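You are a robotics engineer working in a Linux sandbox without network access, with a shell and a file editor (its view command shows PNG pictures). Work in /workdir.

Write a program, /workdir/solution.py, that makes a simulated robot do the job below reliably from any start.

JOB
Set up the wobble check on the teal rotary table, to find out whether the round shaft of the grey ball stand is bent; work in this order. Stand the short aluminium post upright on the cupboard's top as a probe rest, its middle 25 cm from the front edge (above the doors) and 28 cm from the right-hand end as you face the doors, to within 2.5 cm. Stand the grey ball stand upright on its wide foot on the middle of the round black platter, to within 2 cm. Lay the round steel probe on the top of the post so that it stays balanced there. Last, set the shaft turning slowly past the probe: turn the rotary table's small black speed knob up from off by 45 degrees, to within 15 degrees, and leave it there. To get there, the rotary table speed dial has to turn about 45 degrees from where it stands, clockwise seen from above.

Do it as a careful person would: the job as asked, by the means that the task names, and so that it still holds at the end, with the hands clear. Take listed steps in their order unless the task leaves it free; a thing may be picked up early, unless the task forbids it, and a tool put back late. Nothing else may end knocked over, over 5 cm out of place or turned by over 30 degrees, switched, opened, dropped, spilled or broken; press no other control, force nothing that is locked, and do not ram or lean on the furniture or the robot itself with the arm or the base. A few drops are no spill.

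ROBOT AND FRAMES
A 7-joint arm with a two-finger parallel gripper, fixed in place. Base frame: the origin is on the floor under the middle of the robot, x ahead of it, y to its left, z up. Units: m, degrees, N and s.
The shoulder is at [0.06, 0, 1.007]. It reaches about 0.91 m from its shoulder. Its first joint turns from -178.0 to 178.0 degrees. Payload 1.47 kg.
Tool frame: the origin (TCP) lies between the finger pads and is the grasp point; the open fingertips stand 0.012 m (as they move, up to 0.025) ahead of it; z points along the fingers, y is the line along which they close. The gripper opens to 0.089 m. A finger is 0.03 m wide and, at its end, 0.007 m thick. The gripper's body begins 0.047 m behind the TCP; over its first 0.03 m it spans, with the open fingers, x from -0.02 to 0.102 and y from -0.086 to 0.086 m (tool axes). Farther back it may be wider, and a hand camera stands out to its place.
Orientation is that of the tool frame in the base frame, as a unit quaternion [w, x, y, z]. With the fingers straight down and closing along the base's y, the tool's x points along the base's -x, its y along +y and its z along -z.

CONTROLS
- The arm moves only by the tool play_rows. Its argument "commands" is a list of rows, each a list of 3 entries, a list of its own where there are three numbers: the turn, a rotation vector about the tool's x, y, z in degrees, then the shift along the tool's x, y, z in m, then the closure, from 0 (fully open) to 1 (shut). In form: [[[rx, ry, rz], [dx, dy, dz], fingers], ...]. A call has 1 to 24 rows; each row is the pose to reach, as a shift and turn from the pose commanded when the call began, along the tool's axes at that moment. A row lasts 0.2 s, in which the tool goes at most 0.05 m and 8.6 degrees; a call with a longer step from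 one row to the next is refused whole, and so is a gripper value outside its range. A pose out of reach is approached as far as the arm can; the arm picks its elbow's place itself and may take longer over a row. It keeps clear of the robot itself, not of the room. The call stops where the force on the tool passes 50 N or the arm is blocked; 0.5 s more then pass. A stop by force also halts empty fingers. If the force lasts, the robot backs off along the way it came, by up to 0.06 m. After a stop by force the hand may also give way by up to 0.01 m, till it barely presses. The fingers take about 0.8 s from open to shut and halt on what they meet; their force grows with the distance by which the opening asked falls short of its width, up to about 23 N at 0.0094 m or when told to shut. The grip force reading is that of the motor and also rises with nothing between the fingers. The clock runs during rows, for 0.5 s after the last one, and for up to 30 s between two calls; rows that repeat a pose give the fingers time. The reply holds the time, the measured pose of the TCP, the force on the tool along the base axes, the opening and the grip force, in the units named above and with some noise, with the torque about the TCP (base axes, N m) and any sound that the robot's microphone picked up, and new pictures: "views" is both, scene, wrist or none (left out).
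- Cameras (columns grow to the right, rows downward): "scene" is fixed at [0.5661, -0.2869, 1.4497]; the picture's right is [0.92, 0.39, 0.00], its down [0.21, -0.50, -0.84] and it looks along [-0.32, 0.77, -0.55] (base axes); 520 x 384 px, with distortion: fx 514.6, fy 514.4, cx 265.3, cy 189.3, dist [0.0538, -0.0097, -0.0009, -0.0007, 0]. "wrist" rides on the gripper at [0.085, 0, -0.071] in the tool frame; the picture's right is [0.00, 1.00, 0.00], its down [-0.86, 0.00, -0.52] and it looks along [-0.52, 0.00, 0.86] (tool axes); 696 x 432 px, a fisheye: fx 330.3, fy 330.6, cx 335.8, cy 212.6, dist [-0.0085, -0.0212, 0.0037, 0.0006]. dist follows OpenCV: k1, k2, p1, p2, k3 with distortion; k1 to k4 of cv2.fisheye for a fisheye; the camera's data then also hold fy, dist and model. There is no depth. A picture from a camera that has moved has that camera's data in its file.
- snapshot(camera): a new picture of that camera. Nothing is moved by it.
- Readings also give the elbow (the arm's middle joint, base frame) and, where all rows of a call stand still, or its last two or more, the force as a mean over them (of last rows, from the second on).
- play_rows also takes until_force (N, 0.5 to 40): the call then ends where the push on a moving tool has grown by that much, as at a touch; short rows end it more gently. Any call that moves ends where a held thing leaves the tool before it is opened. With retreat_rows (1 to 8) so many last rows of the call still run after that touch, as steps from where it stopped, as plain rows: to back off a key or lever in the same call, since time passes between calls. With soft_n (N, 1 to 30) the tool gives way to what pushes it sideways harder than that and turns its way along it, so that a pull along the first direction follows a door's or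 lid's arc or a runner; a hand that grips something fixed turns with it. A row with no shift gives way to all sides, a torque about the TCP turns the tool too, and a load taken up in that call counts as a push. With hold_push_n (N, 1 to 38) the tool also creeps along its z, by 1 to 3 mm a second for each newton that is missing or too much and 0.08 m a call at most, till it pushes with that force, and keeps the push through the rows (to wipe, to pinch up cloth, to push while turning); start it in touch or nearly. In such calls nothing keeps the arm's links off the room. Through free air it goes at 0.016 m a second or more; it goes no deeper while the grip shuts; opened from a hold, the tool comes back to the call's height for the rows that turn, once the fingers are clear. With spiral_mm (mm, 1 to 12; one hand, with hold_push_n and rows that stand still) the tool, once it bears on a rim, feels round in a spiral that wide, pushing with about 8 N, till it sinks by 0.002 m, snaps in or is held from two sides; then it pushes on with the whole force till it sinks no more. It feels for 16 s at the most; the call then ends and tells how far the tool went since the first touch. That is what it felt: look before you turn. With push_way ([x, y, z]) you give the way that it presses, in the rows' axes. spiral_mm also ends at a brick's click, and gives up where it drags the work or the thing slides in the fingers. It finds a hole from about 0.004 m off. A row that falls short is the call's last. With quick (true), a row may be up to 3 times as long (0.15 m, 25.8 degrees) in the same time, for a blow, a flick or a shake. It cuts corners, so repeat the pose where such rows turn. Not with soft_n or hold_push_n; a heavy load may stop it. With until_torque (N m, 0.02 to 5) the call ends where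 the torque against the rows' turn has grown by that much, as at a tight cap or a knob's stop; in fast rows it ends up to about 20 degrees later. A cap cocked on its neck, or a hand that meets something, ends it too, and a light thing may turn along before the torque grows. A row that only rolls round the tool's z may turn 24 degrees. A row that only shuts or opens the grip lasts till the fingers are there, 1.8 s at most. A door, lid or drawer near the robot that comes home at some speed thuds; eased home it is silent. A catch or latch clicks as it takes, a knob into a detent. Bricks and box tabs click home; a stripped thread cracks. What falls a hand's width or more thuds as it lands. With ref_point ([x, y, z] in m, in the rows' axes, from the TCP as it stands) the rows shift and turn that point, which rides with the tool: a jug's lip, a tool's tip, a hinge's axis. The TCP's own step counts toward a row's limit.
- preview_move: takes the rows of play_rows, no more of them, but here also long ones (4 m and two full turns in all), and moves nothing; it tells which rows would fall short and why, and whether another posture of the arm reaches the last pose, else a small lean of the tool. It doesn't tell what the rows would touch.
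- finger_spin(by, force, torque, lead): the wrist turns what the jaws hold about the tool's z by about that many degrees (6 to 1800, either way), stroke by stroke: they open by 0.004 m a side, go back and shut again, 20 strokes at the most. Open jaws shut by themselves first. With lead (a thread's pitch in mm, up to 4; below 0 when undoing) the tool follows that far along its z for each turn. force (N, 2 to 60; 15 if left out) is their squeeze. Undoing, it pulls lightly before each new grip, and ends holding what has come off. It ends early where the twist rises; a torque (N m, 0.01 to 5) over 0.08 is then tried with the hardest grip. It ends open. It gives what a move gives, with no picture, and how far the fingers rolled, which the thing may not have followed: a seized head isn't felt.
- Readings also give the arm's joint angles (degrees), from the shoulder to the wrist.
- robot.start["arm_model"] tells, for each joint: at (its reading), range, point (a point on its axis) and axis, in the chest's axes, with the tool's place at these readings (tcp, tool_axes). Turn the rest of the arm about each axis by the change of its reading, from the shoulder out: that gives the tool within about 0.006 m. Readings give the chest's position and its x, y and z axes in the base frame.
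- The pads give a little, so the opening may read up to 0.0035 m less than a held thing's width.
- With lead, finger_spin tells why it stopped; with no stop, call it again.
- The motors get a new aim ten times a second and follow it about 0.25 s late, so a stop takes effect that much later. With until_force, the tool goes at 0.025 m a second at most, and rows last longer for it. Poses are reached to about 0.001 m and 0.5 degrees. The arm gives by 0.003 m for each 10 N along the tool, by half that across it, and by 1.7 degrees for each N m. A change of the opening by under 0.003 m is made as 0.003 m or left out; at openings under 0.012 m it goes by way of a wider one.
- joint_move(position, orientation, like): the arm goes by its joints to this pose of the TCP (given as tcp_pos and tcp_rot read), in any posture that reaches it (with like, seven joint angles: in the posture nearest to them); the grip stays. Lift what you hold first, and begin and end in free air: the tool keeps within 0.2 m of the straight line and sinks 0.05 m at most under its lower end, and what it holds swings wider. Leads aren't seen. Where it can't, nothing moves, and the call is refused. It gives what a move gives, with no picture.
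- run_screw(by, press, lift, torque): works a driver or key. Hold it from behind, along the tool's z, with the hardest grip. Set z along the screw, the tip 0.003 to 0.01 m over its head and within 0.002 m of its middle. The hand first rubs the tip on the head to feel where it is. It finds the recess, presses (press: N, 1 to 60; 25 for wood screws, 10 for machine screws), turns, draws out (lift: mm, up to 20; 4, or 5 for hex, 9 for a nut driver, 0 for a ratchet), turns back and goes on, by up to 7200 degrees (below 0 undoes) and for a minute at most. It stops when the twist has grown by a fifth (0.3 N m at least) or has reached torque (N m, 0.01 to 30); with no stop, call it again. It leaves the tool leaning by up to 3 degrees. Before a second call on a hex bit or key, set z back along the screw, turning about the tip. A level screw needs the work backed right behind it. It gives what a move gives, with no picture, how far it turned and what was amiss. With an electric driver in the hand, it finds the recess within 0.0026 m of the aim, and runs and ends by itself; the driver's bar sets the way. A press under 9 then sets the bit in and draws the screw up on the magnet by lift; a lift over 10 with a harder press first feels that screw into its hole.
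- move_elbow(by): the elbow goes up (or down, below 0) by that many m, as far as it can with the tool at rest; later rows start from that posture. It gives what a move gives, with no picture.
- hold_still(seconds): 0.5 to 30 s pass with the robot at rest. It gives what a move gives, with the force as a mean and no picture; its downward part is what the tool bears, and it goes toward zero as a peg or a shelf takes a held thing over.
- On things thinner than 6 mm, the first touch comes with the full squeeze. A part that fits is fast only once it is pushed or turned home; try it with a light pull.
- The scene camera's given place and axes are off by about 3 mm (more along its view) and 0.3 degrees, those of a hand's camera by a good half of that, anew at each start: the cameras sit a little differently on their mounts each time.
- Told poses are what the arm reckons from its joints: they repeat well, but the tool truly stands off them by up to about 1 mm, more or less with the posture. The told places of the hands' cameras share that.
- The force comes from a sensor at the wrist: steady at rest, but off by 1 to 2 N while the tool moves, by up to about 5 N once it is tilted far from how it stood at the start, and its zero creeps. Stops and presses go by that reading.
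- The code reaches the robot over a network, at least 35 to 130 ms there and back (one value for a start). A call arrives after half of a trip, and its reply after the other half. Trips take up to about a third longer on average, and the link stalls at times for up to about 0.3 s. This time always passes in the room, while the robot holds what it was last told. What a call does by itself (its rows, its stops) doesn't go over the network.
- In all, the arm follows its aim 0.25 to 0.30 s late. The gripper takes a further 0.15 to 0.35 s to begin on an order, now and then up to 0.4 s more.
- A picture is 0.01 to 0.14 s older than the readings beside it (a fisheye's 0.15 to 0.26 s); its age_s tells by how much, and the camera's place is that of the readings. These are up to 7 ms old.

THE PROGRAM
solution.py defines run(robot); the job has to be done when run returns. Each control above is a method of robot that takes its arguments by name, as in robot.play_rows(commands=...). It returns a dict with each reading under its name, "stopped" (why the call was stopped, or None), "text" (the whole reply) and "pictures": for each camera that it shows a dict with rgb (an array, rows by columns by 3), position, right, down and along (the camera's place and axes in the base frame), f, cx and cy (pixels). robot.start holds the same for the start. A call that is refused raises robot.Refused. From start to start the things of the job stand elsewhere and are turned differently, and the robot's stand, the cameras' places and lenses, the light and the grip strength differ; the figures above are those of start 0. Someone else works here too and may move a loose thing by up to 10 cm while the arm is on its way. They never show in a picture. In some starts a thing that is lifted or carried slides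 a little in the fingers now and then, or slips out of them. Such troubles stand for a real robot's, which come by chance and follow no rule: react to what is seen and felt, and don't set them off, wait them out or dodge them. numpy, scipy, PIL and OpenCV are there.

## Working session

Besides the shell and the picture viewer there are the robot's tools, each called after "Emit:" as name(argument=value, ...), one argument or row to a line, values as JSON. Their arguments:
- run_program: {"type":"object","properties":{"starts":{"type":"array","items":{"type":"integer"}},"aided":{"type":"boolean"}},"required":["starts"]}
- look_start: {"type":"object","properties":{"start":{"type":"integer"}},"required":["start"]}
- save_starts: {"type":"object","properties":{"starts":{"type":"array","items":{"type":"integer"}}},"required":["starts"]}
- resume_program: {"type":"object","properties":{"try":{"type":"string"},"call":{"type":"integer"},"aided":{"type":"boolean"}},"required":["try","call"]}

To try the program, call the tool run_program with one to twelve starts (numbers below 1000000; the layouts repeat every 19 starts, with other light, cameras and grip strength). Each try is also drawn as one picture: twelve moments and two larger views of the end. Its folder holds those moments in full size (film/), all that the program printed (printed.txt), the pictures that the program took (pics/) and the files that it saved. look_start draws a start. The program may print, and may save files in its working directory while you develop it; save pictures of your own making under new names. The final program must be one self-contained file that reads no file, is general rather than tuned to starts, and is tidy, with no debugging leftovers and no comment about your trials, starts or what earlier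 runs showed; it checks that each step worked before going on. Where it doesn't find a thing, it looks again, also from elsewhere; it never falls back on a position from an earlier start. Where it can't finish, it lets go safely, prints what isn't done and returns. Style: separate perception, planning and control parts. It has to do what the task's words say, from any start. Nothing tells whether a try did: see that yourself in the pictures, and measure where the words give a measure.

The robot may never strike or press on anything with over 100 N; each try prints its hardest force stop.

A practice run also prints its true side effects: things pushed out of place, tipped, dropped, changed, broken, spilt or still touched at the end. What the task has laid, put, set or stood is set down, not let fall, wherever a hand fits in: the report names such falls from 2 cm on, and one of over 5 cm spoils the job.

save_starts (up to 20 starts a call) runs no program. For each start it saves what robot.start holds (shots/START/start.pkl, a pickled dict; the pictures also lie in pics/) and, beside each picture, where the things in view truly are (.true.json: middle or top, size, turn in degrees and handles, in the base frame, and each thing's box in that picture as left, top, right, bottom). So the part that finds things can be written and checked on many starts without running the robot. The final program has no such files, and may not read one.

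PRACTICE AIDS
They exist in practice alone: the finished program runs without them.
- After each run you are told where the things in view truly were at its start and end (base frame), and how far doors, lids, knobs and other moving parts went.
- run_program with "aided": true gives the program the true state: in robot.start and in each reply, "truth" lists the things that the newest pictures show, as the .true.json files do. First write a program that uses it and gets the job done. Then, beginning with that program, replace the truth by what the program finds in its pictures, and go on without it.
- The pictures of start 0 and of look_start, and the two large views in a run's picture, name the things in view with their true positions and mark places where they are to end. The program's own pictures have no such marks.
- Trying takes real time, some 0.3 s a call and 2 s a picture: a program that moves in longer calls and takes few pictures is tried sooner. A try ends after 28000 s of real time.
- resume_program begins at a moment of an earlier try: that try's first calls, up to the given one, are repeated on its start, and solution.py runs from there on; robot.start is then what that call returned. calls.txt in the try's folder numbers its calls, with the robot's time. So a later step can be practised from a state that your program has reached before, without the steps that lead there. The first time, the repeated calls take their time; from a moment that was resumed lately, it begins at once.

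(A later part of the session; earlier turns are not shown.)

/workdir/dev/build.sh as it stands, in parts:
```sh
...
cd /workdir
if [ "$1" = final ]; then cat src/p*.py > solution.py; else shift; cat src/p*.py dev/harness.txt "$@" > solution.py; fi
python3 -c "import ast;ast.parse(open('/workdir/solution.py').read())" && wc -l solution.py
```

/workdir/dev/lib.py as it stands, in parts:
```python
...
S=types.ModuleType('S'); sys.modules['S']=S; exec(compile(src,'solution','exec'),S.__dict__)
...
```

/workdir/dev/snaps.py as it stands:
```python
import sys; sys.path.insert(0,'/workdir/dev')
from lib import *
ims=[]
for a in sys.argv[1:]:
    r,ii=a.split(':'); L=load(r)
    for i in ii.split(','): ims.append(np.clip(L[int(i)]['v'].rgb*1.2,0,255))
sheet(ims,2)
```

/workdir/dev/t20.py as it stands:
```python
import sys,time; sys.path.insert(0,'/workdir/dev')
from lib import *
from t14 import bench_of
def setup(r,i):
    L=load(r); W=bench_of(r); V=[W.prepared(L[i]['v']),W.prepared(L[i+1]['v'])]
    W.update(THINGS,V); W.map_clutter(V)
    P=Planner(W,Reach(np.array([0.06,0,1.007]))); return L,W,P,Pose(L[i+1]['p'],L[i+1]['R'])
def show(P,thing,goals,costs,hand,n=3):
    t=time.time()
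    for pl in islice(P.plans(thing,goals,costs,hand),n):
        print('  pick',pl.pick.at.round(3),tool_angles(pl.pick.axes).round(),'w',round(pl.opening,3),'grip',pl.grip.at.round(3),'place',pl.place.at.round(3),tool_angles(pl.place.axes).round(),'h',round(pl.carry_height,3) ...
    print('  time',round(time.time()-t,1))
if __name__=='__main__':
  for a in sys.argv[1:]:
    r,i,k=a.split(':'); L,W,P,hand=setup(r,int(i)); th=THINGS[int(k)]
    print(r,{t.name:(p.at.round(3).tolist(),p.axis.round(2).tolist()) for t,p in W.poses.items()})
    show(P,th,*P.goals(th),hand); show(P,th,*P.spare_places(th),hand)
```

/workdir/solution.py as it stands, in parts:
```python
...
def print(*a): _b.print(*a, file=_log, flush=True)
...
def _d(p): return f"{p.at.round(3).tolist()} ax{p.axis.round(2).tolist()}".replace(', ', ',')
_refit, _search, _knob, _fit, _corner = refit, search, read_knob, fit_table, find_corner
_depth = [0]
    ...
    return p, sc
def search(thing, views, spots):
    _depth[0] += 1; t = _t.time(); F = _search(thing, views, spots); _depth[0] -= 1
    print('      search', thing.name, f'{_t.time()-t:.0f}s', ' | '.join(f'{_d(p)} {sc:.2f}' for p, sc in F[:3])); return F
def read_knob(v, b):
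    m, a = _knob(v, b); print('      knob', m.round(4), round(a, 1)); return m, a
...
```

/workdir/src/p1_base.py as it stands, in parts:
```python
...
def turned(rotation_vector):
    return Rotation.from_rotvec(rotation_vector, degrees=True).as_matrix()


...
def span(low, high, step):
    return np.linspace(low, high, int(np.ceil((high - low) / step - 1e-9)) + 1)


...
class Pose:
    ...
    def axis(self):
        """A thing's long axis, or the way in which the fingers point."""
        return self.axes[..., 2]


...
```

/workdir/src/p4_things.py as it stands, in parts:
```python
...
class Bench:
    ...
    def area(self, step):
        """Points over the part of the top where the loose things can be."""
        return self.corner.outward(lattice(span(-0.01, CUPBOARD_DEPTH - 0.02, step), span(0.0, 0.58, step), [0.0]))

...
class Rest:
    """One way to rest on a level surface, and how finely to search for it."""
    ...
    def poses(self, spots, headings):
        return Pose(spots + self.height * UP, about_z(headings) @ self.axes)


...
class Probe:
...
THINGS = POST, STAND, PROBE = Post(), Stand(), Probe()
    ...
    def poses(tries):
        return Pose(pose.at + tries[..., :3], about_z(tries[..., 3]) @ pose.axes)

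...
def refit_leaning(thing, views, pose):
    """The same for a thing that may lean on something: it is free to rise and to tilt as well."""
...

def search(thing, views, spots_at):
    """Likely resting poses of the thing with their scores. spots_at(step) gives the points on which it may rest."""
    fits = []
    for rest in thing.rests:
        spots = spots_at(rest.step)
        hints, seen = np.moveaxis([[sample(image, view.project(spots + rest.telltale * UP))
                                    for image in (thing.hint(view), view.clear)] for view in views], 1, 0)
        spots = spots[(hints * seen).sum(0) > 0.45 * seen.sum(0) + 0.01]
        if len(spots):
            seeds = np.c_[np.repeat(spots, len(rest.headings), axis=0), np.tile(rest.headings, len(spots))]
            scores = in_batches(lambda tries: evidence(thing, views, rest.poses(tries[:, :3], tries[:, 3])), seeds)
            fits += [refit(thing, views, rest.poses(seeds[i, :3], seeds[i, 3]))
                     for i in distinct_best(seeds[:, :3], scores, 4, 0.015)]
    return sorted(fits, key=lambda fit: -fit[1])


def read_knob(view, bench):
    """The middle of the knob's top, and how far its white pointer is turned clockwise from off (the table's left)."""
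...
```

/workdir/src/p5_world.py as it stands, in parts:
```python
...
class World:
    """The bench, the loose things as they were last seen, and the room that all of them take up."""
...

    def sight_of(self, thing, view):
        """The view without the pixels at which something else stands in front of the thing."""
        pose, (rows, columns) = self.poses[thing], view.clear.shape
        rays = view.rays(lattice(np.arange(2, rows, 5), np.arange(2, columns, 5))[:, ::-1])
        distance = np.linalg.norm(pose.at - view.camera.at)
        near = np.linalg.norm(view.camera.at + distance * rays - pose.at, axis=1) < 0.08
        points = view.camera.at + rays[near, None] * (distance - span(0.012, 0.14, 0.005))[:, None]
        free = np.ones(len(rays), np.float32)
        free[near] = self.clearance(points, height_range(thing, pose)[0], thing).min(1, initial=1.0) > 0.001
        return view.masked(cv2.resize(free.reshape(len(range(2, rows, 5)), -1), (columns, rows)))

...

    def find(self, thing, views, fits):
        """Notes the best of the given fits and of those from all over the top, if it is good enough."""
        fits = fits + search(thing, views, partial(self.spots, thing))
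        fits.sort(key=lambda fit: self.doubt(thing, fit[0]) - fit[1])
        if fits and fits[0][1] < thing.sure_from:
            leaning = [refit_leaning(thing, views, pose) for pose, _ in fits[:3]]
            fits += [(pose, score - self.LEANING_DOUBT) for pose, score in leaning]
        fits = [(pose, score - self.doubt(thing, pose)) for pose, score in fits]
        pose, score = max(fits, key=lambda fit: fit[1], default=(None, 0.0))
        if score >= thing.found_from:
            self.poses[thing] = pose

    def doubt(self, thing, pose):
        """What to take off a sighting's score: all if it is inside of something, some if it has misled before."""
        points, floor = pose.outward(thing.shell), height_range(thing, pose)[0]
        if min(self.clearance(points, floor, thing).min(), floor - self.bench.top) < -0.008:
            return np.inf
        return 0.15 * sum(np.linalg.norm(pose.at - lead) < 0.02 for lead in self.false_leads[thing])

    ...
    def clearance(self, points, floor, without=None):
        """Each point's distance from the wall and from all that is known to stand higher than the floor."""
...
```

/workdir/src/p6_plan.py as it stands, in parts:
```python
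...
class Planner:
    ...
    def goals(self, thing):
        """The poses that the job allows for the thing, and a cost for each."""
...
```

```bash
cd /workdir; python3 - <<'EOF'
def sub(f,a,b,n=1):
    s=open(f).read(); assert s.count(a)>=1,(f,a); open(f,'w').write(s.replace(a,b,n))
sub('src/p4_things.py','''def search(thing, views, spots_at):
    """Likely resting poses of the thing with their scores. spots_at(step) gives the points on which it may rest."""
    fits = []
    for rest in thing.rests:''','''def leaning_rests(thing):
    for tilt in span(20, 65, 15):
        axes = turned([0, tilt, 0])
        height = -(thing.shell @ axes.T)[:, 2].min()
        yield Rest(axes, height, span(0, 345, 15), 0.006, height)


def search(thing, views, rests, spots_at):
    """Likely poses of the thing with their scores. spots_at(step) gives the points over which it may rest."""
    fits = []
    for rest in rests:''')
sub('src/p4_things.py','''    return sorted(fits, key=lambda fit: -fit[1])
''','''    return fits
''')
s=open('src/p5_world.py').read()
a=s.index('    def find(self'); b=s.index('    def doubt')
s=s[:a]+'''    def find(self, thing, views, fits):
        """Notes the best of the given fits and of those from all over the top, if it is good enough."""
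        def ranked(found, extra_doubt=0.0):
            return sorted(((pose, score - self.doubt(thing, pose) - extra_doubt) for pose, score in found),
                          key=lambda fit: -fit[1])

        fits = ranked(fits + search(thing, views, thing.rests, partial(self.spots, thing)))
        if not fits or fits[0][1] < thing.sure_from:
            starts = fits[:3] + ranked(search(thing, views, leaning_rests(thing), self.spots_to_lean))[:3]
            fits += ranked([refit_leaning(thing, views, pose) for pose, _ in starts], self.LEANING_DOUBT)
        pose, score = max(fits, key=lambda fit: fit[1], default=(None, 0.0))
        if score >= thing.found_from:
            self.poses[thing] = pose

'''+s[b:]
s=s.replace('''    def sight_of(self''','''    def spots_to_lean(self, step):
        """Points on the top close beside something higher."""
        points = self.bench.area(step)
        room = self.clearance(points, self.bench.top)
        return points[(room > 0) & (room < 0.04)]

    def sight_of(self''')
open('src/p5_world.py','w').write(s)
s=open('dev/harness.txt').read()
s=s.replace("def search(thing, views, spots):\n    _depth[0] += 1; t = _t.time(); F = _search(thing, views, spots); _depth[0] -= 1","def search(thing, views, rests, spots):\n    _depth[0] += 1; t = _t.time(); F = sorted(_search(thing, views, rests, spots), key=lambda f: -f[1]); _depth[0] -= 1")
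if '_find' not in s: s=s.replace("def read_knob(v, b):","_find = World.find\ndef _f(self, thing, views, fits):\n    _find(self, thing, views, fits); print('      found', thing.name, _d(self.poses[thing]) if thing in self.poses else None)\nWorld.find = _f\ndef read_knob(v, b):")
open('dev/harness.txt','w').write(s)
EOF
cat > dev/t28.py <<'EOF'
import sys,time,os; sys.path.insert(0,'/workdir/dev')
from t20 import *
_rl=S.refit_leaning
def rl(th,V,p):
    q,s=_rl(th,V,p); print('      lean',th.name,p.at.round(3),p.axis.round(2),'->',q.at.round(3),q.axis.round(2),round(s,2)); return q,s
S.refit_leaning=rl
for a in sys.argv[1:]:
    r,i,k=a.split(':'); t=time.time(); L,W,P,hand=setup(r,int(i)); th=THINGS[int(k)]
    print(a,round(time.time()-t),'s',{t.name:(p.at.round(3).tolist(),p.axis.round(2).tolist()) for t,p in W.poses.items()})
    if th in W.poses: show(P,th,*P.goals(th),hand,2)
EOF
export OMP_NUM_THREADS=1 OPENBLAS_NUM_THREADS=1; python3 dev/t28.py 018_start42:22:2 018_start42:24:2 012_start26:14:1 | cut -c1-230; python3 dev/snaps.py 018_start42:22,23,24,26
```

```text
      lean ball stand [0.521 0.223 0.916] [0. 0. 1.] -> [0.522 0.223 0.926] [ 0.11 -0.01  0.99] 0.73
      lean ball stand [0.521 0.223 0.916] [0. 0. 1.] -> [0.518 0.228 0.932] [-0.06  0.15  0.99] 0.74
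      lean ball stand [0.521 0.223 0.916] [0. 0. 1.] -> [0.518 0.228 0.932] [-0.06  0.15  0.99] 0.74
      lean ball stand [0.539 0.212 0.858] [0.09 0.33 0.94] -> [0.524 0.228 0.895] [-0.06  0.65  0.75] 0.66
      lean ball stand [0.528 0.203 0.858] [-0.34 -0.03  0.94] -> [0.515 0.228 0.939] [-0.19  0.16  0.97] 0.73
      lean ball stand [0.546 0.195 0.858] [ 0.24 -0.24  0.94] -> [0.515 0.229 0.939] [-0.18  0.16  0.97] 0.73
      lean probe [0.467 0.529 0.829] [-0.07  1.    0.  ] -> [0.465 0.525 0.841] [-0.03  0.99  0.14] 0.47
      lean probe [0.395 0.525 0.829] [0.04 1.   0.  ] -> [0.397 0.527 0.84 ] [0.05 0.98 0.17] 0.42
      lean probe [0.638 0.148 0.829] [0.27 0.96 0.  ] -> [0.629 0.156 0.841] [ 0.28  0.96 -0.02] 0.39
      lean probe [0.617 0.146 0.855] [-0.34  0.69  0.64] -> [0.622 0.15  0.848] [-0.46  0.57  0.69] 0.52
      lean probe [0.352 0.135 0.861] [-0.14  0.56  0.82] -> [0.351 0.152 0.894] [-0.07  0.61  0.79] 0.67
      lean probe [0.547 0.339 0.865] [-0.12 -0.32  0.94] -> [0.548 0.341 0.867] [-0.02 -0.23  0.97] 0.45
018_start42:22:2 31 s {'post': ([0.525, 0.351, 0.861], [0.0, 0.0, 1.0]), 'ball stand': ([0.521, 0.223, 0.916], [0.0, 0.0, 1.0]), 'probe': ([0.351, 0.152, 0.894], [-0.07, 0.61, 0.79])}
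  time 2.2
      lean ball stand [0.535 0.218 0.904] [ 0.97 -0.11 -0.23] -> [0.519 0.219 0.932] [ 0.96 -0.01 -0.29] 0.84
      lean ball stand [0.536 0.22  0.904] [ 0.97  0.02 -0.23] -> [0.519 0.219 0.932] [ 0.96 -0.01 -0.29] 0.84
      lean ball stand [0.534 0.217 0.904] [ 0.97 -0.11 -0.23] -> [0.519 0.219 0.932] [ 0.96 -0.01 -0.29] 0.84
      lean ball stand [0.563 0.223 0.858] [ 0.2  -0.28  0.94] -> [0.501 0.22  0.951] [-0.04 -0.02  1.  ] 0.85
      lean ball stand [0.541 0.228 0.858] [-0.17  0.3   0.94] -> [0.494 0.225 0.939] [-0.47  0.21  0.86] 0.69
      lean ball stand [0.541 0.211 0.858] [-0.22 -0.26  0.94] -> [0.496 0.215 0.933] [-0.52 -0.23  0.82] 0.67
      lean probe [0.588 0.257 0.893] [-0.28  0.96  0.  ] -> [0.588 0.257 0.893] [-0.3   0.95  0.06] 0.52
      lean probe [0.396 0.146 0.884] [1.   0.01 0.  ] -> [0.395 0.142 0.871] [ 0.96 -0.06 -0.26] 0.47
      lean probe [0.395 0.131 0.829] [1.   0.01 0.  ] -> [0.396 0.137 0.849] [0.99 0.04 0.13] 0.46
      lean probe [0.624 0.165 0.847] [-0.11  0.9   0.42] -> [0.616 0.164 0.857] [0.01 0.97 0.25] 0.44
      lean probe [0.359 0.141 0.865] [-0.27  0.2   0.94] -> [0.358 0.143 0.87 ] [-0.12  0.1   0.99] 0.66
      lean probe [0.508 0.139 0.865] [-0.31  0.15  0.94] -> [0.512 0.149 0.861] [-0.41  0.24  0.88] 0.57
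018_start42:24:2 29 s {'post': ([0.524, 0.351, 0.861], [0.0, 0.0, 1.0]), 'ball stand': ([0.535, 0.218, 0.904], [0.97, -0.11, -0.23])}
      lean ball stand [0.507 0.299 0.903] [ 0.54 -0.81 -0.23] -> [0.514 0.307 0.858] [ 0.38 -0.03 -0.93] 0.74
      lean ball stand [0.504 0.309 0.906] [0. 0. 1.] -> [0.501 0.32  0.904] [-0.11  0.56  0.82] 0.86
      lean ball stand [0.52  0.296 0.851] [0. 0. 1.] -> [0.501 0.32  0.904] [-0.12  0.56  0.82] 0.86
      lean ball stand [0.513 0.305 0.857] [ 0.31 -0.15  0.94] -> [0.5   0.32  0.904] [-0.12  0.56  0.82] 0.86
      lean ball stand [0.502 0.303 0.857] [-0.32 -0.11  0.94] -> [0.5   0.32  0.908] [-0.11  0.55  0.83] 0.85
      lean ball stand [0.514 0.308 0.857] [0.34 0.01 0.94] -> [0.501 0.32  0.904] [-0.12  0.56  0.82] 0.86
012_start26:14:1 21 s {'post': ([0.526, 0.351, 0.86], [0.0, 0.0, 1.0]), 'ball stand': ([0.501, 0.32, 0.904], [-0.11, 0.56, 0.82]), 'probe': ([0.401, 0.401, 0.828], [-0.23, 0.97, 0.0])}
  pick [0.499 0.33  0.935] [101.   0.  -1.] w 0.054 grip [ 0.002 -0.01   0.031] place [0.521 0.212 0.946] [70. 35. -0.] h 0.998
  pick [0.498 0.331 0.935] [101.  -5.  -1.] w 0.054 grip [ 0.001 -0.008  0.032] place [0.526 0.213 0.947] [100.  30.  -0.] h 0.999
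  time 1.8
```

View /workdir/dev/a.png

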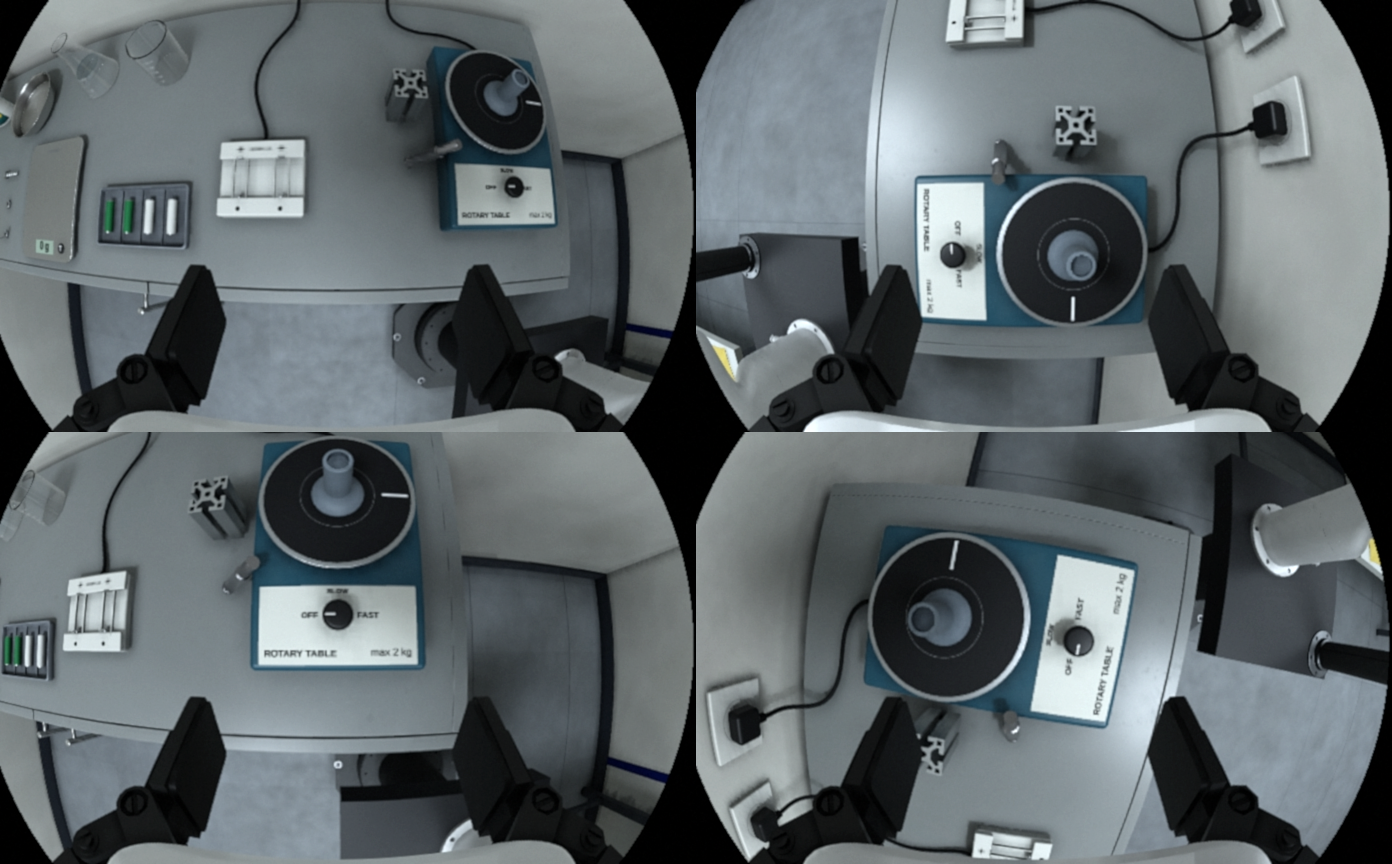

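```bash
cd /workdir; ls; wc -l src/*; cat dev/build.sh; cat src/p1_base.py src/p2_view.py
```

```text
dev
pics
runs
shots
solution.py
src
start0
  176 src/p1_base.py
  124 src/p2_view.py
  229 src/p3_bench.py
  321 src/p4_things.py
  143 src/p5_world.py
  243 src/p6_plan.py
  108 src/p7_arm.py
  239 src/p8_job.py
 1583 total
#!/bin/bash
# build.sh final | dev [hook files]
cd /workdir
if [ "$1" = final ]; then cat src/p*.py > solution.py; else shift; cat src/p*.py dev/harness.txt "$@" > solution.py; fi
python3 -c "import ast;ast.parse(open('/workdir/solution.py').read())" && wc -l solution.py
"""Sets up the wobble check on the rotary table.

The post goes to its place on the cupboard's top, the ball stand onto the platter, the probe
onto the post, and last the speed knob is turned up. Parts: sizes, geometry, perception,
planning, control, the job. Units are m, degrees and N; points are in the base frame.
"""
from copy import copy
from dataclasses import dataclass, replace
from functools import cache, cached_property, partial
from itertools import islice

import cv2
import numpy as np
from scipy.optimize import least_squares
from scipy.spatial.transform import Rotation

# ======================================================================================
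# What the job asks, and the sizes of the things
# ======================================================================================

POST_FROM_FRONT, POST_FROM_END = 0.25, 0.28
KNOB_TURN = 45.0

POST_SIDE, POST_HEIGHT = 0.040, 0.080
STAND_HEIGHT, STAND_FOOT, STAND_SHAFT = 0.062, 0.026, 0.0122    # the last two are radii
STAND_RIM, STAND_CONE = 0.004, 0.018                            # heights at which the cone begins and ends
PROBE_LENGTH, PROBE_RADIUS = 0.088, 0.008

# The rotary table in its own frame: from the middle of the platter's top, to the back, left and up.
PLATTER_RADIUS, MAT_RADIUS = 0.080, 0.075
CASE_FRONT, CASE_BACK, CASE_SIDE, CASE_TOP, CASE_FOOT = -0.175, 0.085, 0.085, -0.009, -0.064
LABEL_FRONT, LABEL_BACK, LABEL_SIDE = -0.169, -0.094, 0.075
KNOB_AT, KNOB_RADIUS, KNOB_TOP = -0.125, 0.014, 0.015

CUPBOARD_DEPTH, DOOR_THICKNESS = 0.45, 0.019

MAX_OPENING = 0.089
HAND_CAMERA = np.array([0.085, 0.0, -0.071])
WRIST_BEHIND_TCP = 0.247
UP = np.array([0.0, 0.0, 1.0])


class Trouble(Exception):
    """A move or a search did not work out; the step may be tried again."""


# ======================================================================================
# Geometry
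# ======================================================================================

def wrap(angle, period=360.0):
    return (angle + period / 2) % period - period / 2


def unit(vector):
    return vector / (np.linalg.norm(vector, axis=-1, keepdims=True) + 1e-12)


def level(heading):
    """The level unit vector with this heading."""
    angle = np.radians(heading)
    return np.stack([np.cos(angle), np.sin(angle), np.zeros_like(angle)], -1)


def heading_of(vector):
    return np.degrees(np.arctan2(vector[..., 1], vector[..., 0]))


def turned(rotation_vector):
    return Rotation.from_rotvec(rotation_vector, degrees=True).as_matrix()


def about_z(angle):
    return turned(np.multiply.outer(angle, UP))


def tool_axes(heading, tilt=0.0, lean=0.0):
    """Fingers down with the camera's side toward the heading, leant sideways, then tilted camera up."""
    return (about_z(heading) @ turned(np.multiply.outer(180.0 + lean, [1, 0, 0]))
            @ turned(np.multiply.outer(tilt, [0, 1, 0])))


def tool_angles(axes):
    """The heading, tilt and lean that give these tool axes."""
    return np.degrees([np.arctan2(axes[..., 0, 1], -axes[..., 1, 1]), np.arctan2(axes[..., 2, 0], -axes[..., 2, 2]),
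                       np.arcsin(np.clip(-axes[..., 2, 1], -1, 1))])


def lattice(*ticks):
    """All combinations of the ticks, one in each row."""
    return np.stack(np.meshgrid(*ticks, indexing="ij"), -1).reshape(-1, len(ticks)).astype(float)


def span(low, high, step):
    return np.linspace(low, high, int(np.ceil((high - low) / step - 1e-9)) + 1)


@dataclass
class Pose:
    """A place and three axes (the columns); with leading dimensions, many of them."""
    at: np.ndarray
    axes: np.ndarray

    def outward(self, points):
        return points @ np.swapaxes(self.axes, -1, -2) + (self.at[:, None] if self.at.ndim > 1 else self.at)

    def inward(self, points):
        return (points - self.at) @ self.axes

    def viewpoint(self, eye):
        """One point in the frame of each of many poses."""
        return np.einsum("nji,nj->ni", self.axes, eye - self.at)

    def __matmul__(self, other):
        return Pose(self.at + (self.axes @ other.at[..., None])[..., 0], self.axes @ other.axes)

    def __getitem__(self, index):
        return Pose(self.at[index], self.axes[index])

    def inverse(self):
        return Pose(-self.at @ self.axes, self.axes.T)

    def raised(self, by):
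        return Pose(self.at + np.multiply.outer(by, UP), self.axes)

    def at_height(self, height):
        return self.raised(height - self.at[2])

    @property
    def axis(self):
        """A thing's long axis, or the way in which the fingers point."""
        return self.axes[..., 2]


def angle_between(first, second):
    """The turn that leads from one pose's axes to the other's."""
    return np.degrees(np.arccos(np.clip(((first.axes * second.axes).sum((-1, -2)) - 1) / 2, -1, 1)))


def fingertip_reach(opening):
    """How far the fingertips stand ahead of the TCP; they swing forward as they close."""
    return np.sqrt(0.055 ** 2 - (opening / 2 - 0.009) ** 2) - 0.030


def fingertips(tool, opening):
    """The middles of the two fingertips."""
    return tool.outward(lattice([0.0], [-opening / 2 - 0.0035, opening / 2 + 0.0035], [fingertip_reach(opening)]))


def hand_blocks(opening):
    """The hand as blocks in the tool frame, each given by its low and high corner."""
    tip, inside = fingertip_reach(opening), opening / 2
    blocks = [((-0.022, -0.052, -0.085), (0.022, 0.052, -0.047)),
              ((-0.045, -0.055, -0.290), (0.045, 0.055, -0.085)),
              ((-0.058, -0.022, -0.140), (-0.022, 0.022, -0.080)),
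              ((0.066, -0.020, -0.095), (0.103, 0.020, -0.052))]
    for start, end, thickness in ((0.0, 0.009, 0.007), (0.009, 0.038, 0.013), (0.038, 0.049, 0.017),
                                  (0.049, 0.056, 0.026), (0.056, 0.061, 0.037), (0.061, 0.095, 0.051 - opening / 9)):
        for low, high in ((inside, inside + thickness), (-inside - thickness, -inside)):
            blocks.append(((-0.016, low, tip - end), (0.016, high, tip - start)))
    return np.array(blocks)


def block_points(low, high, step):
    """Points over the faces of a block."""
    points = lattice(*(span(a, b, step) for a, b in zip(low, high)))
    return points[np.any(np.isclose(points, low) | np.isclose(points, high), axis=1)]


@cache
def hand_points(opening):
    """Points over the hand, closest together on the fingers."""
    return np.vstack([block_points(low, high, 0.008 if low[2] > -0.03 else 0.016 if low[2] > -0.1 else 0.03)
                      for low, high in hand_blocks(opening)])


# ======================================================================================
# Perception: pictures
# ======================================================================================

def blurred(image, sigma):
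    return cv2.GaussianBlur(image, (0, 0), sigma)


def ramp(values, low, high):
    return np.clip((values - low) / (high - low), 0.0, 1.0)


def sample(image, pixels):
    """The image's values at any array of pixel positions; 0 outside of it."""
    flat = pixels.reshape(-1, 2).astype(np.float32)
    padded = np.pad(flat, ((0, -len(flat) % 1024), (0, 0))).reshape(-1, 1024, 2)
    values = cv2.remap(image, padded, None, cv2.INTER_LINEAR)
    return values.reshape(-1, *image.shape[2:])[:len(flat)].reshape(pixels.shape[:-1] + image.shape[2:])


class View:
    """A picture with its camera's model; for the hand's camera also the tool's pose and opening."""

    def __init__(self, picture, tool=None, opening=None):
        self.rgb = np.asarray(picture["rgb"], np.float32)
        self.told = Pose(np.array(picture["position"], float),
                         np.array([picture["right"], picture["down"], picture["along"]], float).T)
        self.camera = self.told
        self.focal = np.array([picture["f"], picture.get("fy", picture["f"])])
        self.middle = np.array([picture["cx"], picture["cy"]])
        self.dist = list(picture.get("dist", [])) + [0.0] * 5
        self.fisheye = picture.get("model") == "fisheye"
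        self.tool, self.opening = tool, opening
        self.cast = None

    def remount(self, error):
        """Allows for the camera's shift (m) and turn (degrees) on its mount."""
        self.camera = self.told @ Pose(error[:3], turned(error[3:]))

    def project(self, points):
        local = self.camera.inward(points).astype(np.float32)
        x, y, z = local[..., 0], local[..., 1], local[..., 2]
        k = self.dist
        if self.fisheye:
            radius = np.sqrt(x * x + y * y) + 1e-9
            angle = np.minimum(np.arctan2(radius, z), 1.5)
            a2 = angle * angle
            scale = angle * (1 + a2 * (k[0] + a2 * (k[1] + a2 * (k[2] + a2 * k[3])))) / radius
            x, y = x * scale, y * scale
        else:
            z = np.maximum(z, 1e-3)
            x, y = x / z, y / z
            r2 = np.minimum(x * x + y * y, 2.0)
            scale = 1 + r2 * (k[0] + r2 * (k[1] + r2 * k[4]))
            x, y = (x * scale + 2 * k[2] * x * y + k[3] * (r2 + 2 * x * x),
                    y * scale + 2 * k[3] * x * y + k[2] * (r2 + 2 * y * y))
        return np.stack([x * self.focal[0] + self.middle[0], y * self.focal[1] + self.middle[1]], -1)

    def rays(self, pixels):
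        matrix = np.array([[self.focal[0], 0, self.middle[0]], [0, self.focal[1], self.middle[1]], [0, 0, 1]])
        pixels = np.asarray(pixels, float).reshape(-1, 1, 2)
        flat = (cv2.fisheye.undistortPoints(pixels, matrix, np.array(self.dist[:4])) if self.fisheye
                else cv2.undistortPoints(pixels, matrix, np.array(self.dist[:5])))[:, 0]
        return unit(np.c_[flat, np.ones(len(flat))] @ self.camera.axes.T)

    def masked(self, mask):
        """The same view, of which only the pixels in the mask count."""
        view = copy(self)
        view.clear = self.clear * mask
        return view

    @cached_property
    def clear(self):
        """1 where the picture shows the room, 0 on the hand and outside of the lens's circle."""
        mask = np.ones(self.rgb.shape[:2], np.uint8)
        if self.fisheye:
            rows, columns = np.indices(mask.shape)
            mask[np.hypot(columns - self.middle[0], rows - self.middle[1]) > 1.02 * self.focal[0]] = 0
        if self.tool is not None:
            blocks = hand_blocks(self.opening)
            for low, high in blocks[blocks[:, 0, 0] < 0]:
                outline = self.project(self.tool.outward(block_points(low, high, 0.02)))
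                cv2.fillConvexPoly(mask, cv2.convexHull(np.round(outline).astype(np.int32)), 0)
        return cv2.erode(mask, np.ones((5, 5), np.uint8), borderValue=0).astype(np.float32)

    @cached_property
    def colour(self):
        """The picture without its colour cast: the one given, or else that of its middle tones."""
        soft = blurred(self.rgb, 1.0)
        cast = self.cast
        if cast is None:
            tones = soft[(self.clear > 0) & (soft.mean(2) > 45) & (soft.mean(2) < 230)]
            cast = np.median(tones / tones.mean(1, keepdims=True), axis=0) if len(tones) else np.ones(3)
        return (soft / cast).astype(np.float32)

    def chroma(self, plus, minus):
        return (self.colour[..., plus] - self.colour[..., minus]) / (self.colour.mean(2) + 15)

    @cached_property
    def light(self):
        return np.log(blurred(self.rgb.mean(2), 0.6) + 15)

    @cached_property
    def teal(self):
        return ramp(self.chroma(1, 0), 0.12, 0.28) * ramp(self.chroma(2, 0), 0.2, 0.4)

    @cached_property
    def slate(self):
        """How much each pixel has the blue-grey of the ball stand."""
        blue, green = self.chroma(2, 0), self.chroma(1, 0)
        return (ramp(blue, 0.03, 0.07) * ramp(green, 0.010, 0.030) * ramp(green, 0.15, 0.10)
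                * ramp(0.85 * blue - green, 0.0, 0.012))

    @cached_property
    def warmth(self):
        """Red over green: steel looks a little warmer than the cupboard's paint."""
        return self.chroma(0, 1)

    @cached_property
    def busy(self):
        """How much fine contrast there is around each pixel."""
        return ramp(blurred(abs(blurred(self.light, 0.8) - blurred(self.light, 3.0)), 5.0), 0.0, 0.04)
```

```bash
cd /workdir; cat src/p3_bench.py
```

```text
# ======================================================================================
# Perception: fitting tools
# ======================================================================================

def weighted_mean(values, weights):
    return (values * weights).sum(-1) / (weights.sum(-1) + 1e-6)


def correlation(values, pattern, weights, floor):
    """Normalised correlation along the last axis; a spread below the floor counts as blank."""
    values = values - weighted_mean(values, weights)[..., None]
    pattern = pattern - weighted_mean(pattern, weights)[..., None]
    return weighted_mean(values * pattern, weights) / np.sqrt(
        (weighted_mean(values ** 2, weights) + floor ** 2) * weighted_mean(pattern ** 2, weights) + 1e-9)


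def in_batches(score, candidates, size=1000):
    return np.concatenate([score(candidates[i:i + size]) for i in range(0, len(candidates), size)])


def climb(score, start, spread, rounds=9, count=120):
    """The best parameters near the start and their score, by the cross-entropy method."""
    random = np.random.default_rng(0)
    best = mean = np.array(start, float)
    shape, top = np.diag(spread), -np.inf
    for _ in range(rounds):
        tries = mean + random.standard_normal((count, len(shape))) @ shape
        tries[0] = best
        scores = score(tries)
        order = np.argsort(-scores)[:count // 8]
        best, top = tries[order[0]], scores[order[0]]
        shape = (tries[order] - mean) / np.sqrt(len(order))
        mean = tries[order].mean(0)
    return best, float(top)


def distinct_best(places, scores, count, apart):
    """Indices of the best candidates that lie apart from each other."""
    scores, chosen = scores.copy(), []
    while len(chosen) < count and np.isfinite(scores).any():
        chosen.append(int(np.argmax(scores)))
        scores[np.linalg.norm(places - places[chosen[-1]], axis=1) < apart] = -np.inf
    return chosen


def blob_middles(mask, count, least):
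    """The middles of the largest blobs."""
    _, _, stats, middles = cv2.connectedComponentsWithStats(mask.astype(np.uint8))
    areas = stats[1:, cv2.CC_STAT_AREA]
    return [middles[1 + i] for i in np.argsort(-areas)[:count] if areas[i] >= least]


# ======================================================================================
# Perception: the rotary table, the cupboard and the knob
# ======================================================================================

TABLE_FOUND_FROM = 0.45


def table_pose(parameters):
    """The pose for a place and a heading."""
    return Pose(parameters[..., :3], about_z(parameters[..., 3]))


def over_case(back, left):
    return (back > CASE_FRONT) & (back < CASE_BACK) & (abs(left) < CASE_SIDE)


def table_match(views, parameters):
    """How well the teal case with its side walls, the white label and the black platter lie where they should."""
    points = lattice(span(CASE_FRONT - 0.03, CASE_BACK + 0.03, 0.0125), span(-0.115, 0.115, 0.0125), [CASE_TOP])
    tables, (back, left, _) = table_pose(parameters), points.T
    label = (back > LABEL_FRONT) & (back < LABEL_BACK) & (abs(left) < LABEL_SIDE)
    platter = np.hypot(back, left) < PLATTER_RADIUS
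    total, weight = 0.0, 0.3
    for view in views:
        eye = tables.viewpoint(view.camera.at).astype(np.float32)[:, None]
        slant = (points.astype(np.float32) - eye)[..., :2] / np.maximum(eye[..., 2:] - CASE_TOP, 0.01)
        case = np.any([over_case(back + depth * slant[..., 0], left + depth * slant[..., 1])
                       for depth in span(0.0, CASE_TOP - CASE_FOOT, 0.02)], axis=0)
        teal = 1.0 * (case & ~label & ~platter)
        light = np.where(label, 1.0, np.where(platter, -1.0, np.where(case, -0.4, 0.3)))
        pixels = view.project(tables.outward(points))
        seen = sample(view.clear, pixels)
        share = ramp(seen.mean(-1), 0.3, 0.8)
        total = total + share * (correlation(sample(blurred(view.teal, 2), pixels), teal, seen, 0.1)
                                 + correlation(sample(blurred(view.light, 2), pixels), light, seen, 0.1)) / 2
        weight = weight + share
    return total / weight


def match_table(views, start):
    """The best match near the start and its score. All headings are tried, as the round platter fits any."""
    score = partial(table_match, views)
    place, _ = climb(score, start, [0.02, 0.02, 0.02, 8.0])
    turns = place + lattice([0], [0], [0], span(0, 350, 10))
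    return climb(score, turns[np.argmax(score(turns))], [0.01, 0.01, 0.01, 5.0])


def find_table(views):
    """The rotary table's rough place and heading, searched along the rays to teal blobs; or None."""
    seeds = []
    for view in views:
        mask = cv2.morphologyEx(1.0 * (view.teal * view.clear > 0.5), cv2.MORPH_CLOSE, np.ones((15, 15)))
        for middle in blob_middles(mask, 3, 150):
            for distance, heading in lattice(span(0.2, 1.6, 0.035), span(0, 345, 15)):
                point = view.camera.at + distance * view.rays(middle)[0]
                if 0.3 < point[2] < 1.2 and np.hypot(*point[:2]) < 1.1:
                    seeds.append([*(point + 0.045 * level(heading) + 0.02 * UP), heading])
    if not seeds:
        return None
    seeds = np.array(seeds)
    scores = in_batches(partial(table_match, views), seeds)
    fits = [match_table(views, seeds[i]) for i in distinct_best(seeds * [1, 1, 1, 0.002], scores, 5, 0.06)]
    parameters, score = max(fits, key=lambda fit: fit[1])
    return parameters if score > TABLE_FOUND_FROM else None


def table_outline():
    """Points on the label's and the black mat's edges, and the way to the bright side of each."""
    along, across = span(LABEL_FRONT + 0.008, LABEL_BACK - 0.008, 0.006), span(-0.066, 0.066, 0.008)
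    points, normals = [], []
    for backs, lefts, normal in ((along, [LABEL_SIDE], (0, -1, 0)), (along, [-LABEL_SIDE], (0, 1, 0)),
                                 ([LABEL_BACK], across, (-1, 0, 0)), ([LABEL_FRONT], across, (1, 0, 0))):
        points.append(lattice(backs, lefts, [CASE_TOP]))
        normals.append(np.tile(normal, (len(points[-1]), 1)))
    ring = level(span(0, 354, 6))
    return np.vstack(points + [MAT_RADIUS * ring]), np.vstack(normals + [ring])


def fit_table(views, rough):
    """Fits the table's edges in pictures of the hand's camera, and with them that camera's mounting error."""
    points, normals = table_outline()
    guess = np.r_[rough, np.zeros(7)]
    doubt = np.array([0.0017, 0.0017, 0.0025, 0.2, 0.2, 0.2, 0.5])  # mounting shift and turn; spread of bright edges

    def misses(values, edges):
        table, parts = table_pose(values[:4]), []
        for view, (pixels, good) in zip(views, edges):
            view.remount(values[4:10])
            here = view.project(table.outward(points))
            across = unit(view.project(table.outward(points + 0.002 * normals)) - here)
            parts.append((((pixels - here) * across).sum(1) - values[10])[good])
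        return np.concatenate(parts)

    def penalties(values, edges):
        pixels = misses(values, edges)
        return np.r_[0.25 * pixels / (1 + (pixels / 0.7) ** 2) ** 0.3, values[4:] / doubt]

    for reach in (0.012, 0.005, 0.003):
        steps, edges = span(-reach, reach, 0.00025), []
        for view in views:
            view.remount(guess[4:10])
            lines = view.project(table_pose(guess[:4]).outward(
                (points[:, None] + steps[:, None] * normals[:, None]).reshape(-1, 3))).reshape(len(points), -1, 2)
            slope = np.gradient(sample(blurred(view.rgb.mean(2), 0.8), lines), axis=1)
            peak = slope.max(1, keepdims=True)
            near = abs(np.arange(len(steps)) - slope.argmax(1)[:, None]) <= 8
            weights = np.maximum(slope - 0.6 * peak, 0) * near + 1e-9
            pixels = (lines * weights[..., None]).sum(1) / weights.sum(1, keepdims=True)
            edges.append((pixels, (peak[:, 0] > 1.5) & (sample(view.clear, lines).min(1) > 0.5)))
        scale = np.r_[0.002, 0.002, 0.002, 0.5, doubt]
        fit = least_squares(lambda step: penalties(guess + (step - 1) * scale, edges), np.ones(11), diff_step=0.05)
        guess = guess + (fit.x - 1) * scale
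    if np.sum(abs(misses(guess, edges)) < 1.0) < 0.5 * len(points) * len(views):
        raise Trouble("the rotary table's edges are not seen well enough")
    return table_pose(guess[:4]), guess[4:10]


def hidden_by_block(view, pose, low, high):
    """1 at the pixels which a block covers."""
    mask = np.zeros(view.clear.shape, np.float32)
    outline = view.project(pose.outward(block_points(np.array(low), np.array(high), 0.03)))
    return cv2.fillConvexPoly(mask, cv2.convexHull(np.round(outline).astype(np.int32)), 1.0)


def find_corner(views, table):
    """The corner of the cupboard's top at the front edge and the right-hand end; x runs back, y left.

    The front edge is the dark joint above the doors, with the doors' own edge just beyond it.
    """
    masks = [view.clear * (1 - hidden_by_block(view, table, (CASE_FRONT - 0.004, -CASE_SIDE - 0.004, CASE_FOOT),
                                               (CASE_BACK + 0.004, CASE_SIDE + 0.004, 0.003))) for view in views]
    images = [np.log(blurred(view.rgb, 0.6) + 15) for view in views]

    def strips(frame, offsets, stations, swap):
        points = lattice(offsets, stations, [0.0])[:, [1, 0, 2] if swap else [0, 1, 2]]
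        for view, image, mask in zip(views, images, masks):
            pixels = view.project(frame.outward(points)).reshape(len(offsets), len(stations), 2)
            yield sample(image, pixels), sample(mask, pixels) > 0.99

    def away(strip, by):
        return np.roll(strip, -by, axis=0)

    def step(colours, seen):
        """For each line, the share of it along which the colour changes, taken over short stretches."""
        change = cv2.blur(away(colours, 2) - away(colours, -2), (7, 1))
        both = away(seen, 3) & away(seen, -3)
        both[:3] = both[-3:] = False
        return (ramp(np.abs(change).max(-1), 0.01, 0.10) * both).sum(1), both.sum(1)

    def joint(colours, seen):
        light = cv2.blur(colours.mean(-1), (5, 1))
        both = away(seen, 4) & away(seen, -4)
        both[:4] = both[-4:] = False
        return (ramp(np.minimum(away(light, 4), away(light, -4)) - light, 0.01, 0.08) * both).sum(1), both.sum(1)

    def pooled(test, samples):
        sums, counts = np.sum([test(*strip) for strip in samples], axis=0)
        return sums / np.maximum(counts, 50)

    offsets, fronts = span(-0.45, CASE_FRONT, 0.001), []
    for skew in span(-12, 12, 0.4):
        frame = Pose(table.at + CASE_FOOT * UP, table.axes @ about_z(skew))
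        samples = list(strips(frame, offsets, span(-0.10, 0.30, 0.004), False))
        scores = pooled(joint, samples) + 0.3 * away(pooled(step, samples), -round(DOOR_THICKNESS / 0.001))
        fronts.append((scores.max(), offsets[scores.argmax()], frame))
    front_score, front, frame = max(fronts, key=lambda found: found[0])

    offsets = span(-0.40, -CASE_SIDE, 0.001)
    samples = list(strips(frame, offsets, span(front + 0.01, front + CUPBOARD_DEPTH - 0.03, 0.004), True))
    scores = pooled(step, samples)
    scores = np.convolve(scores, np.ones(3) / 3, "same")
    peaks = np.flatnonzero((scores > 0.75 * scores.max()) & (scores >= cv2.dilate(scores, np.ones((15, 1)))[:, 0]))
    if front_score < 0.5 or scores.max() < 0.45:
        raise Trouble("the cupboard's edges are not seen well enough")
    return Pose(frame.outward(np.array([front, offsets[peaks[-1]], 0.0])), frame.axes)
```

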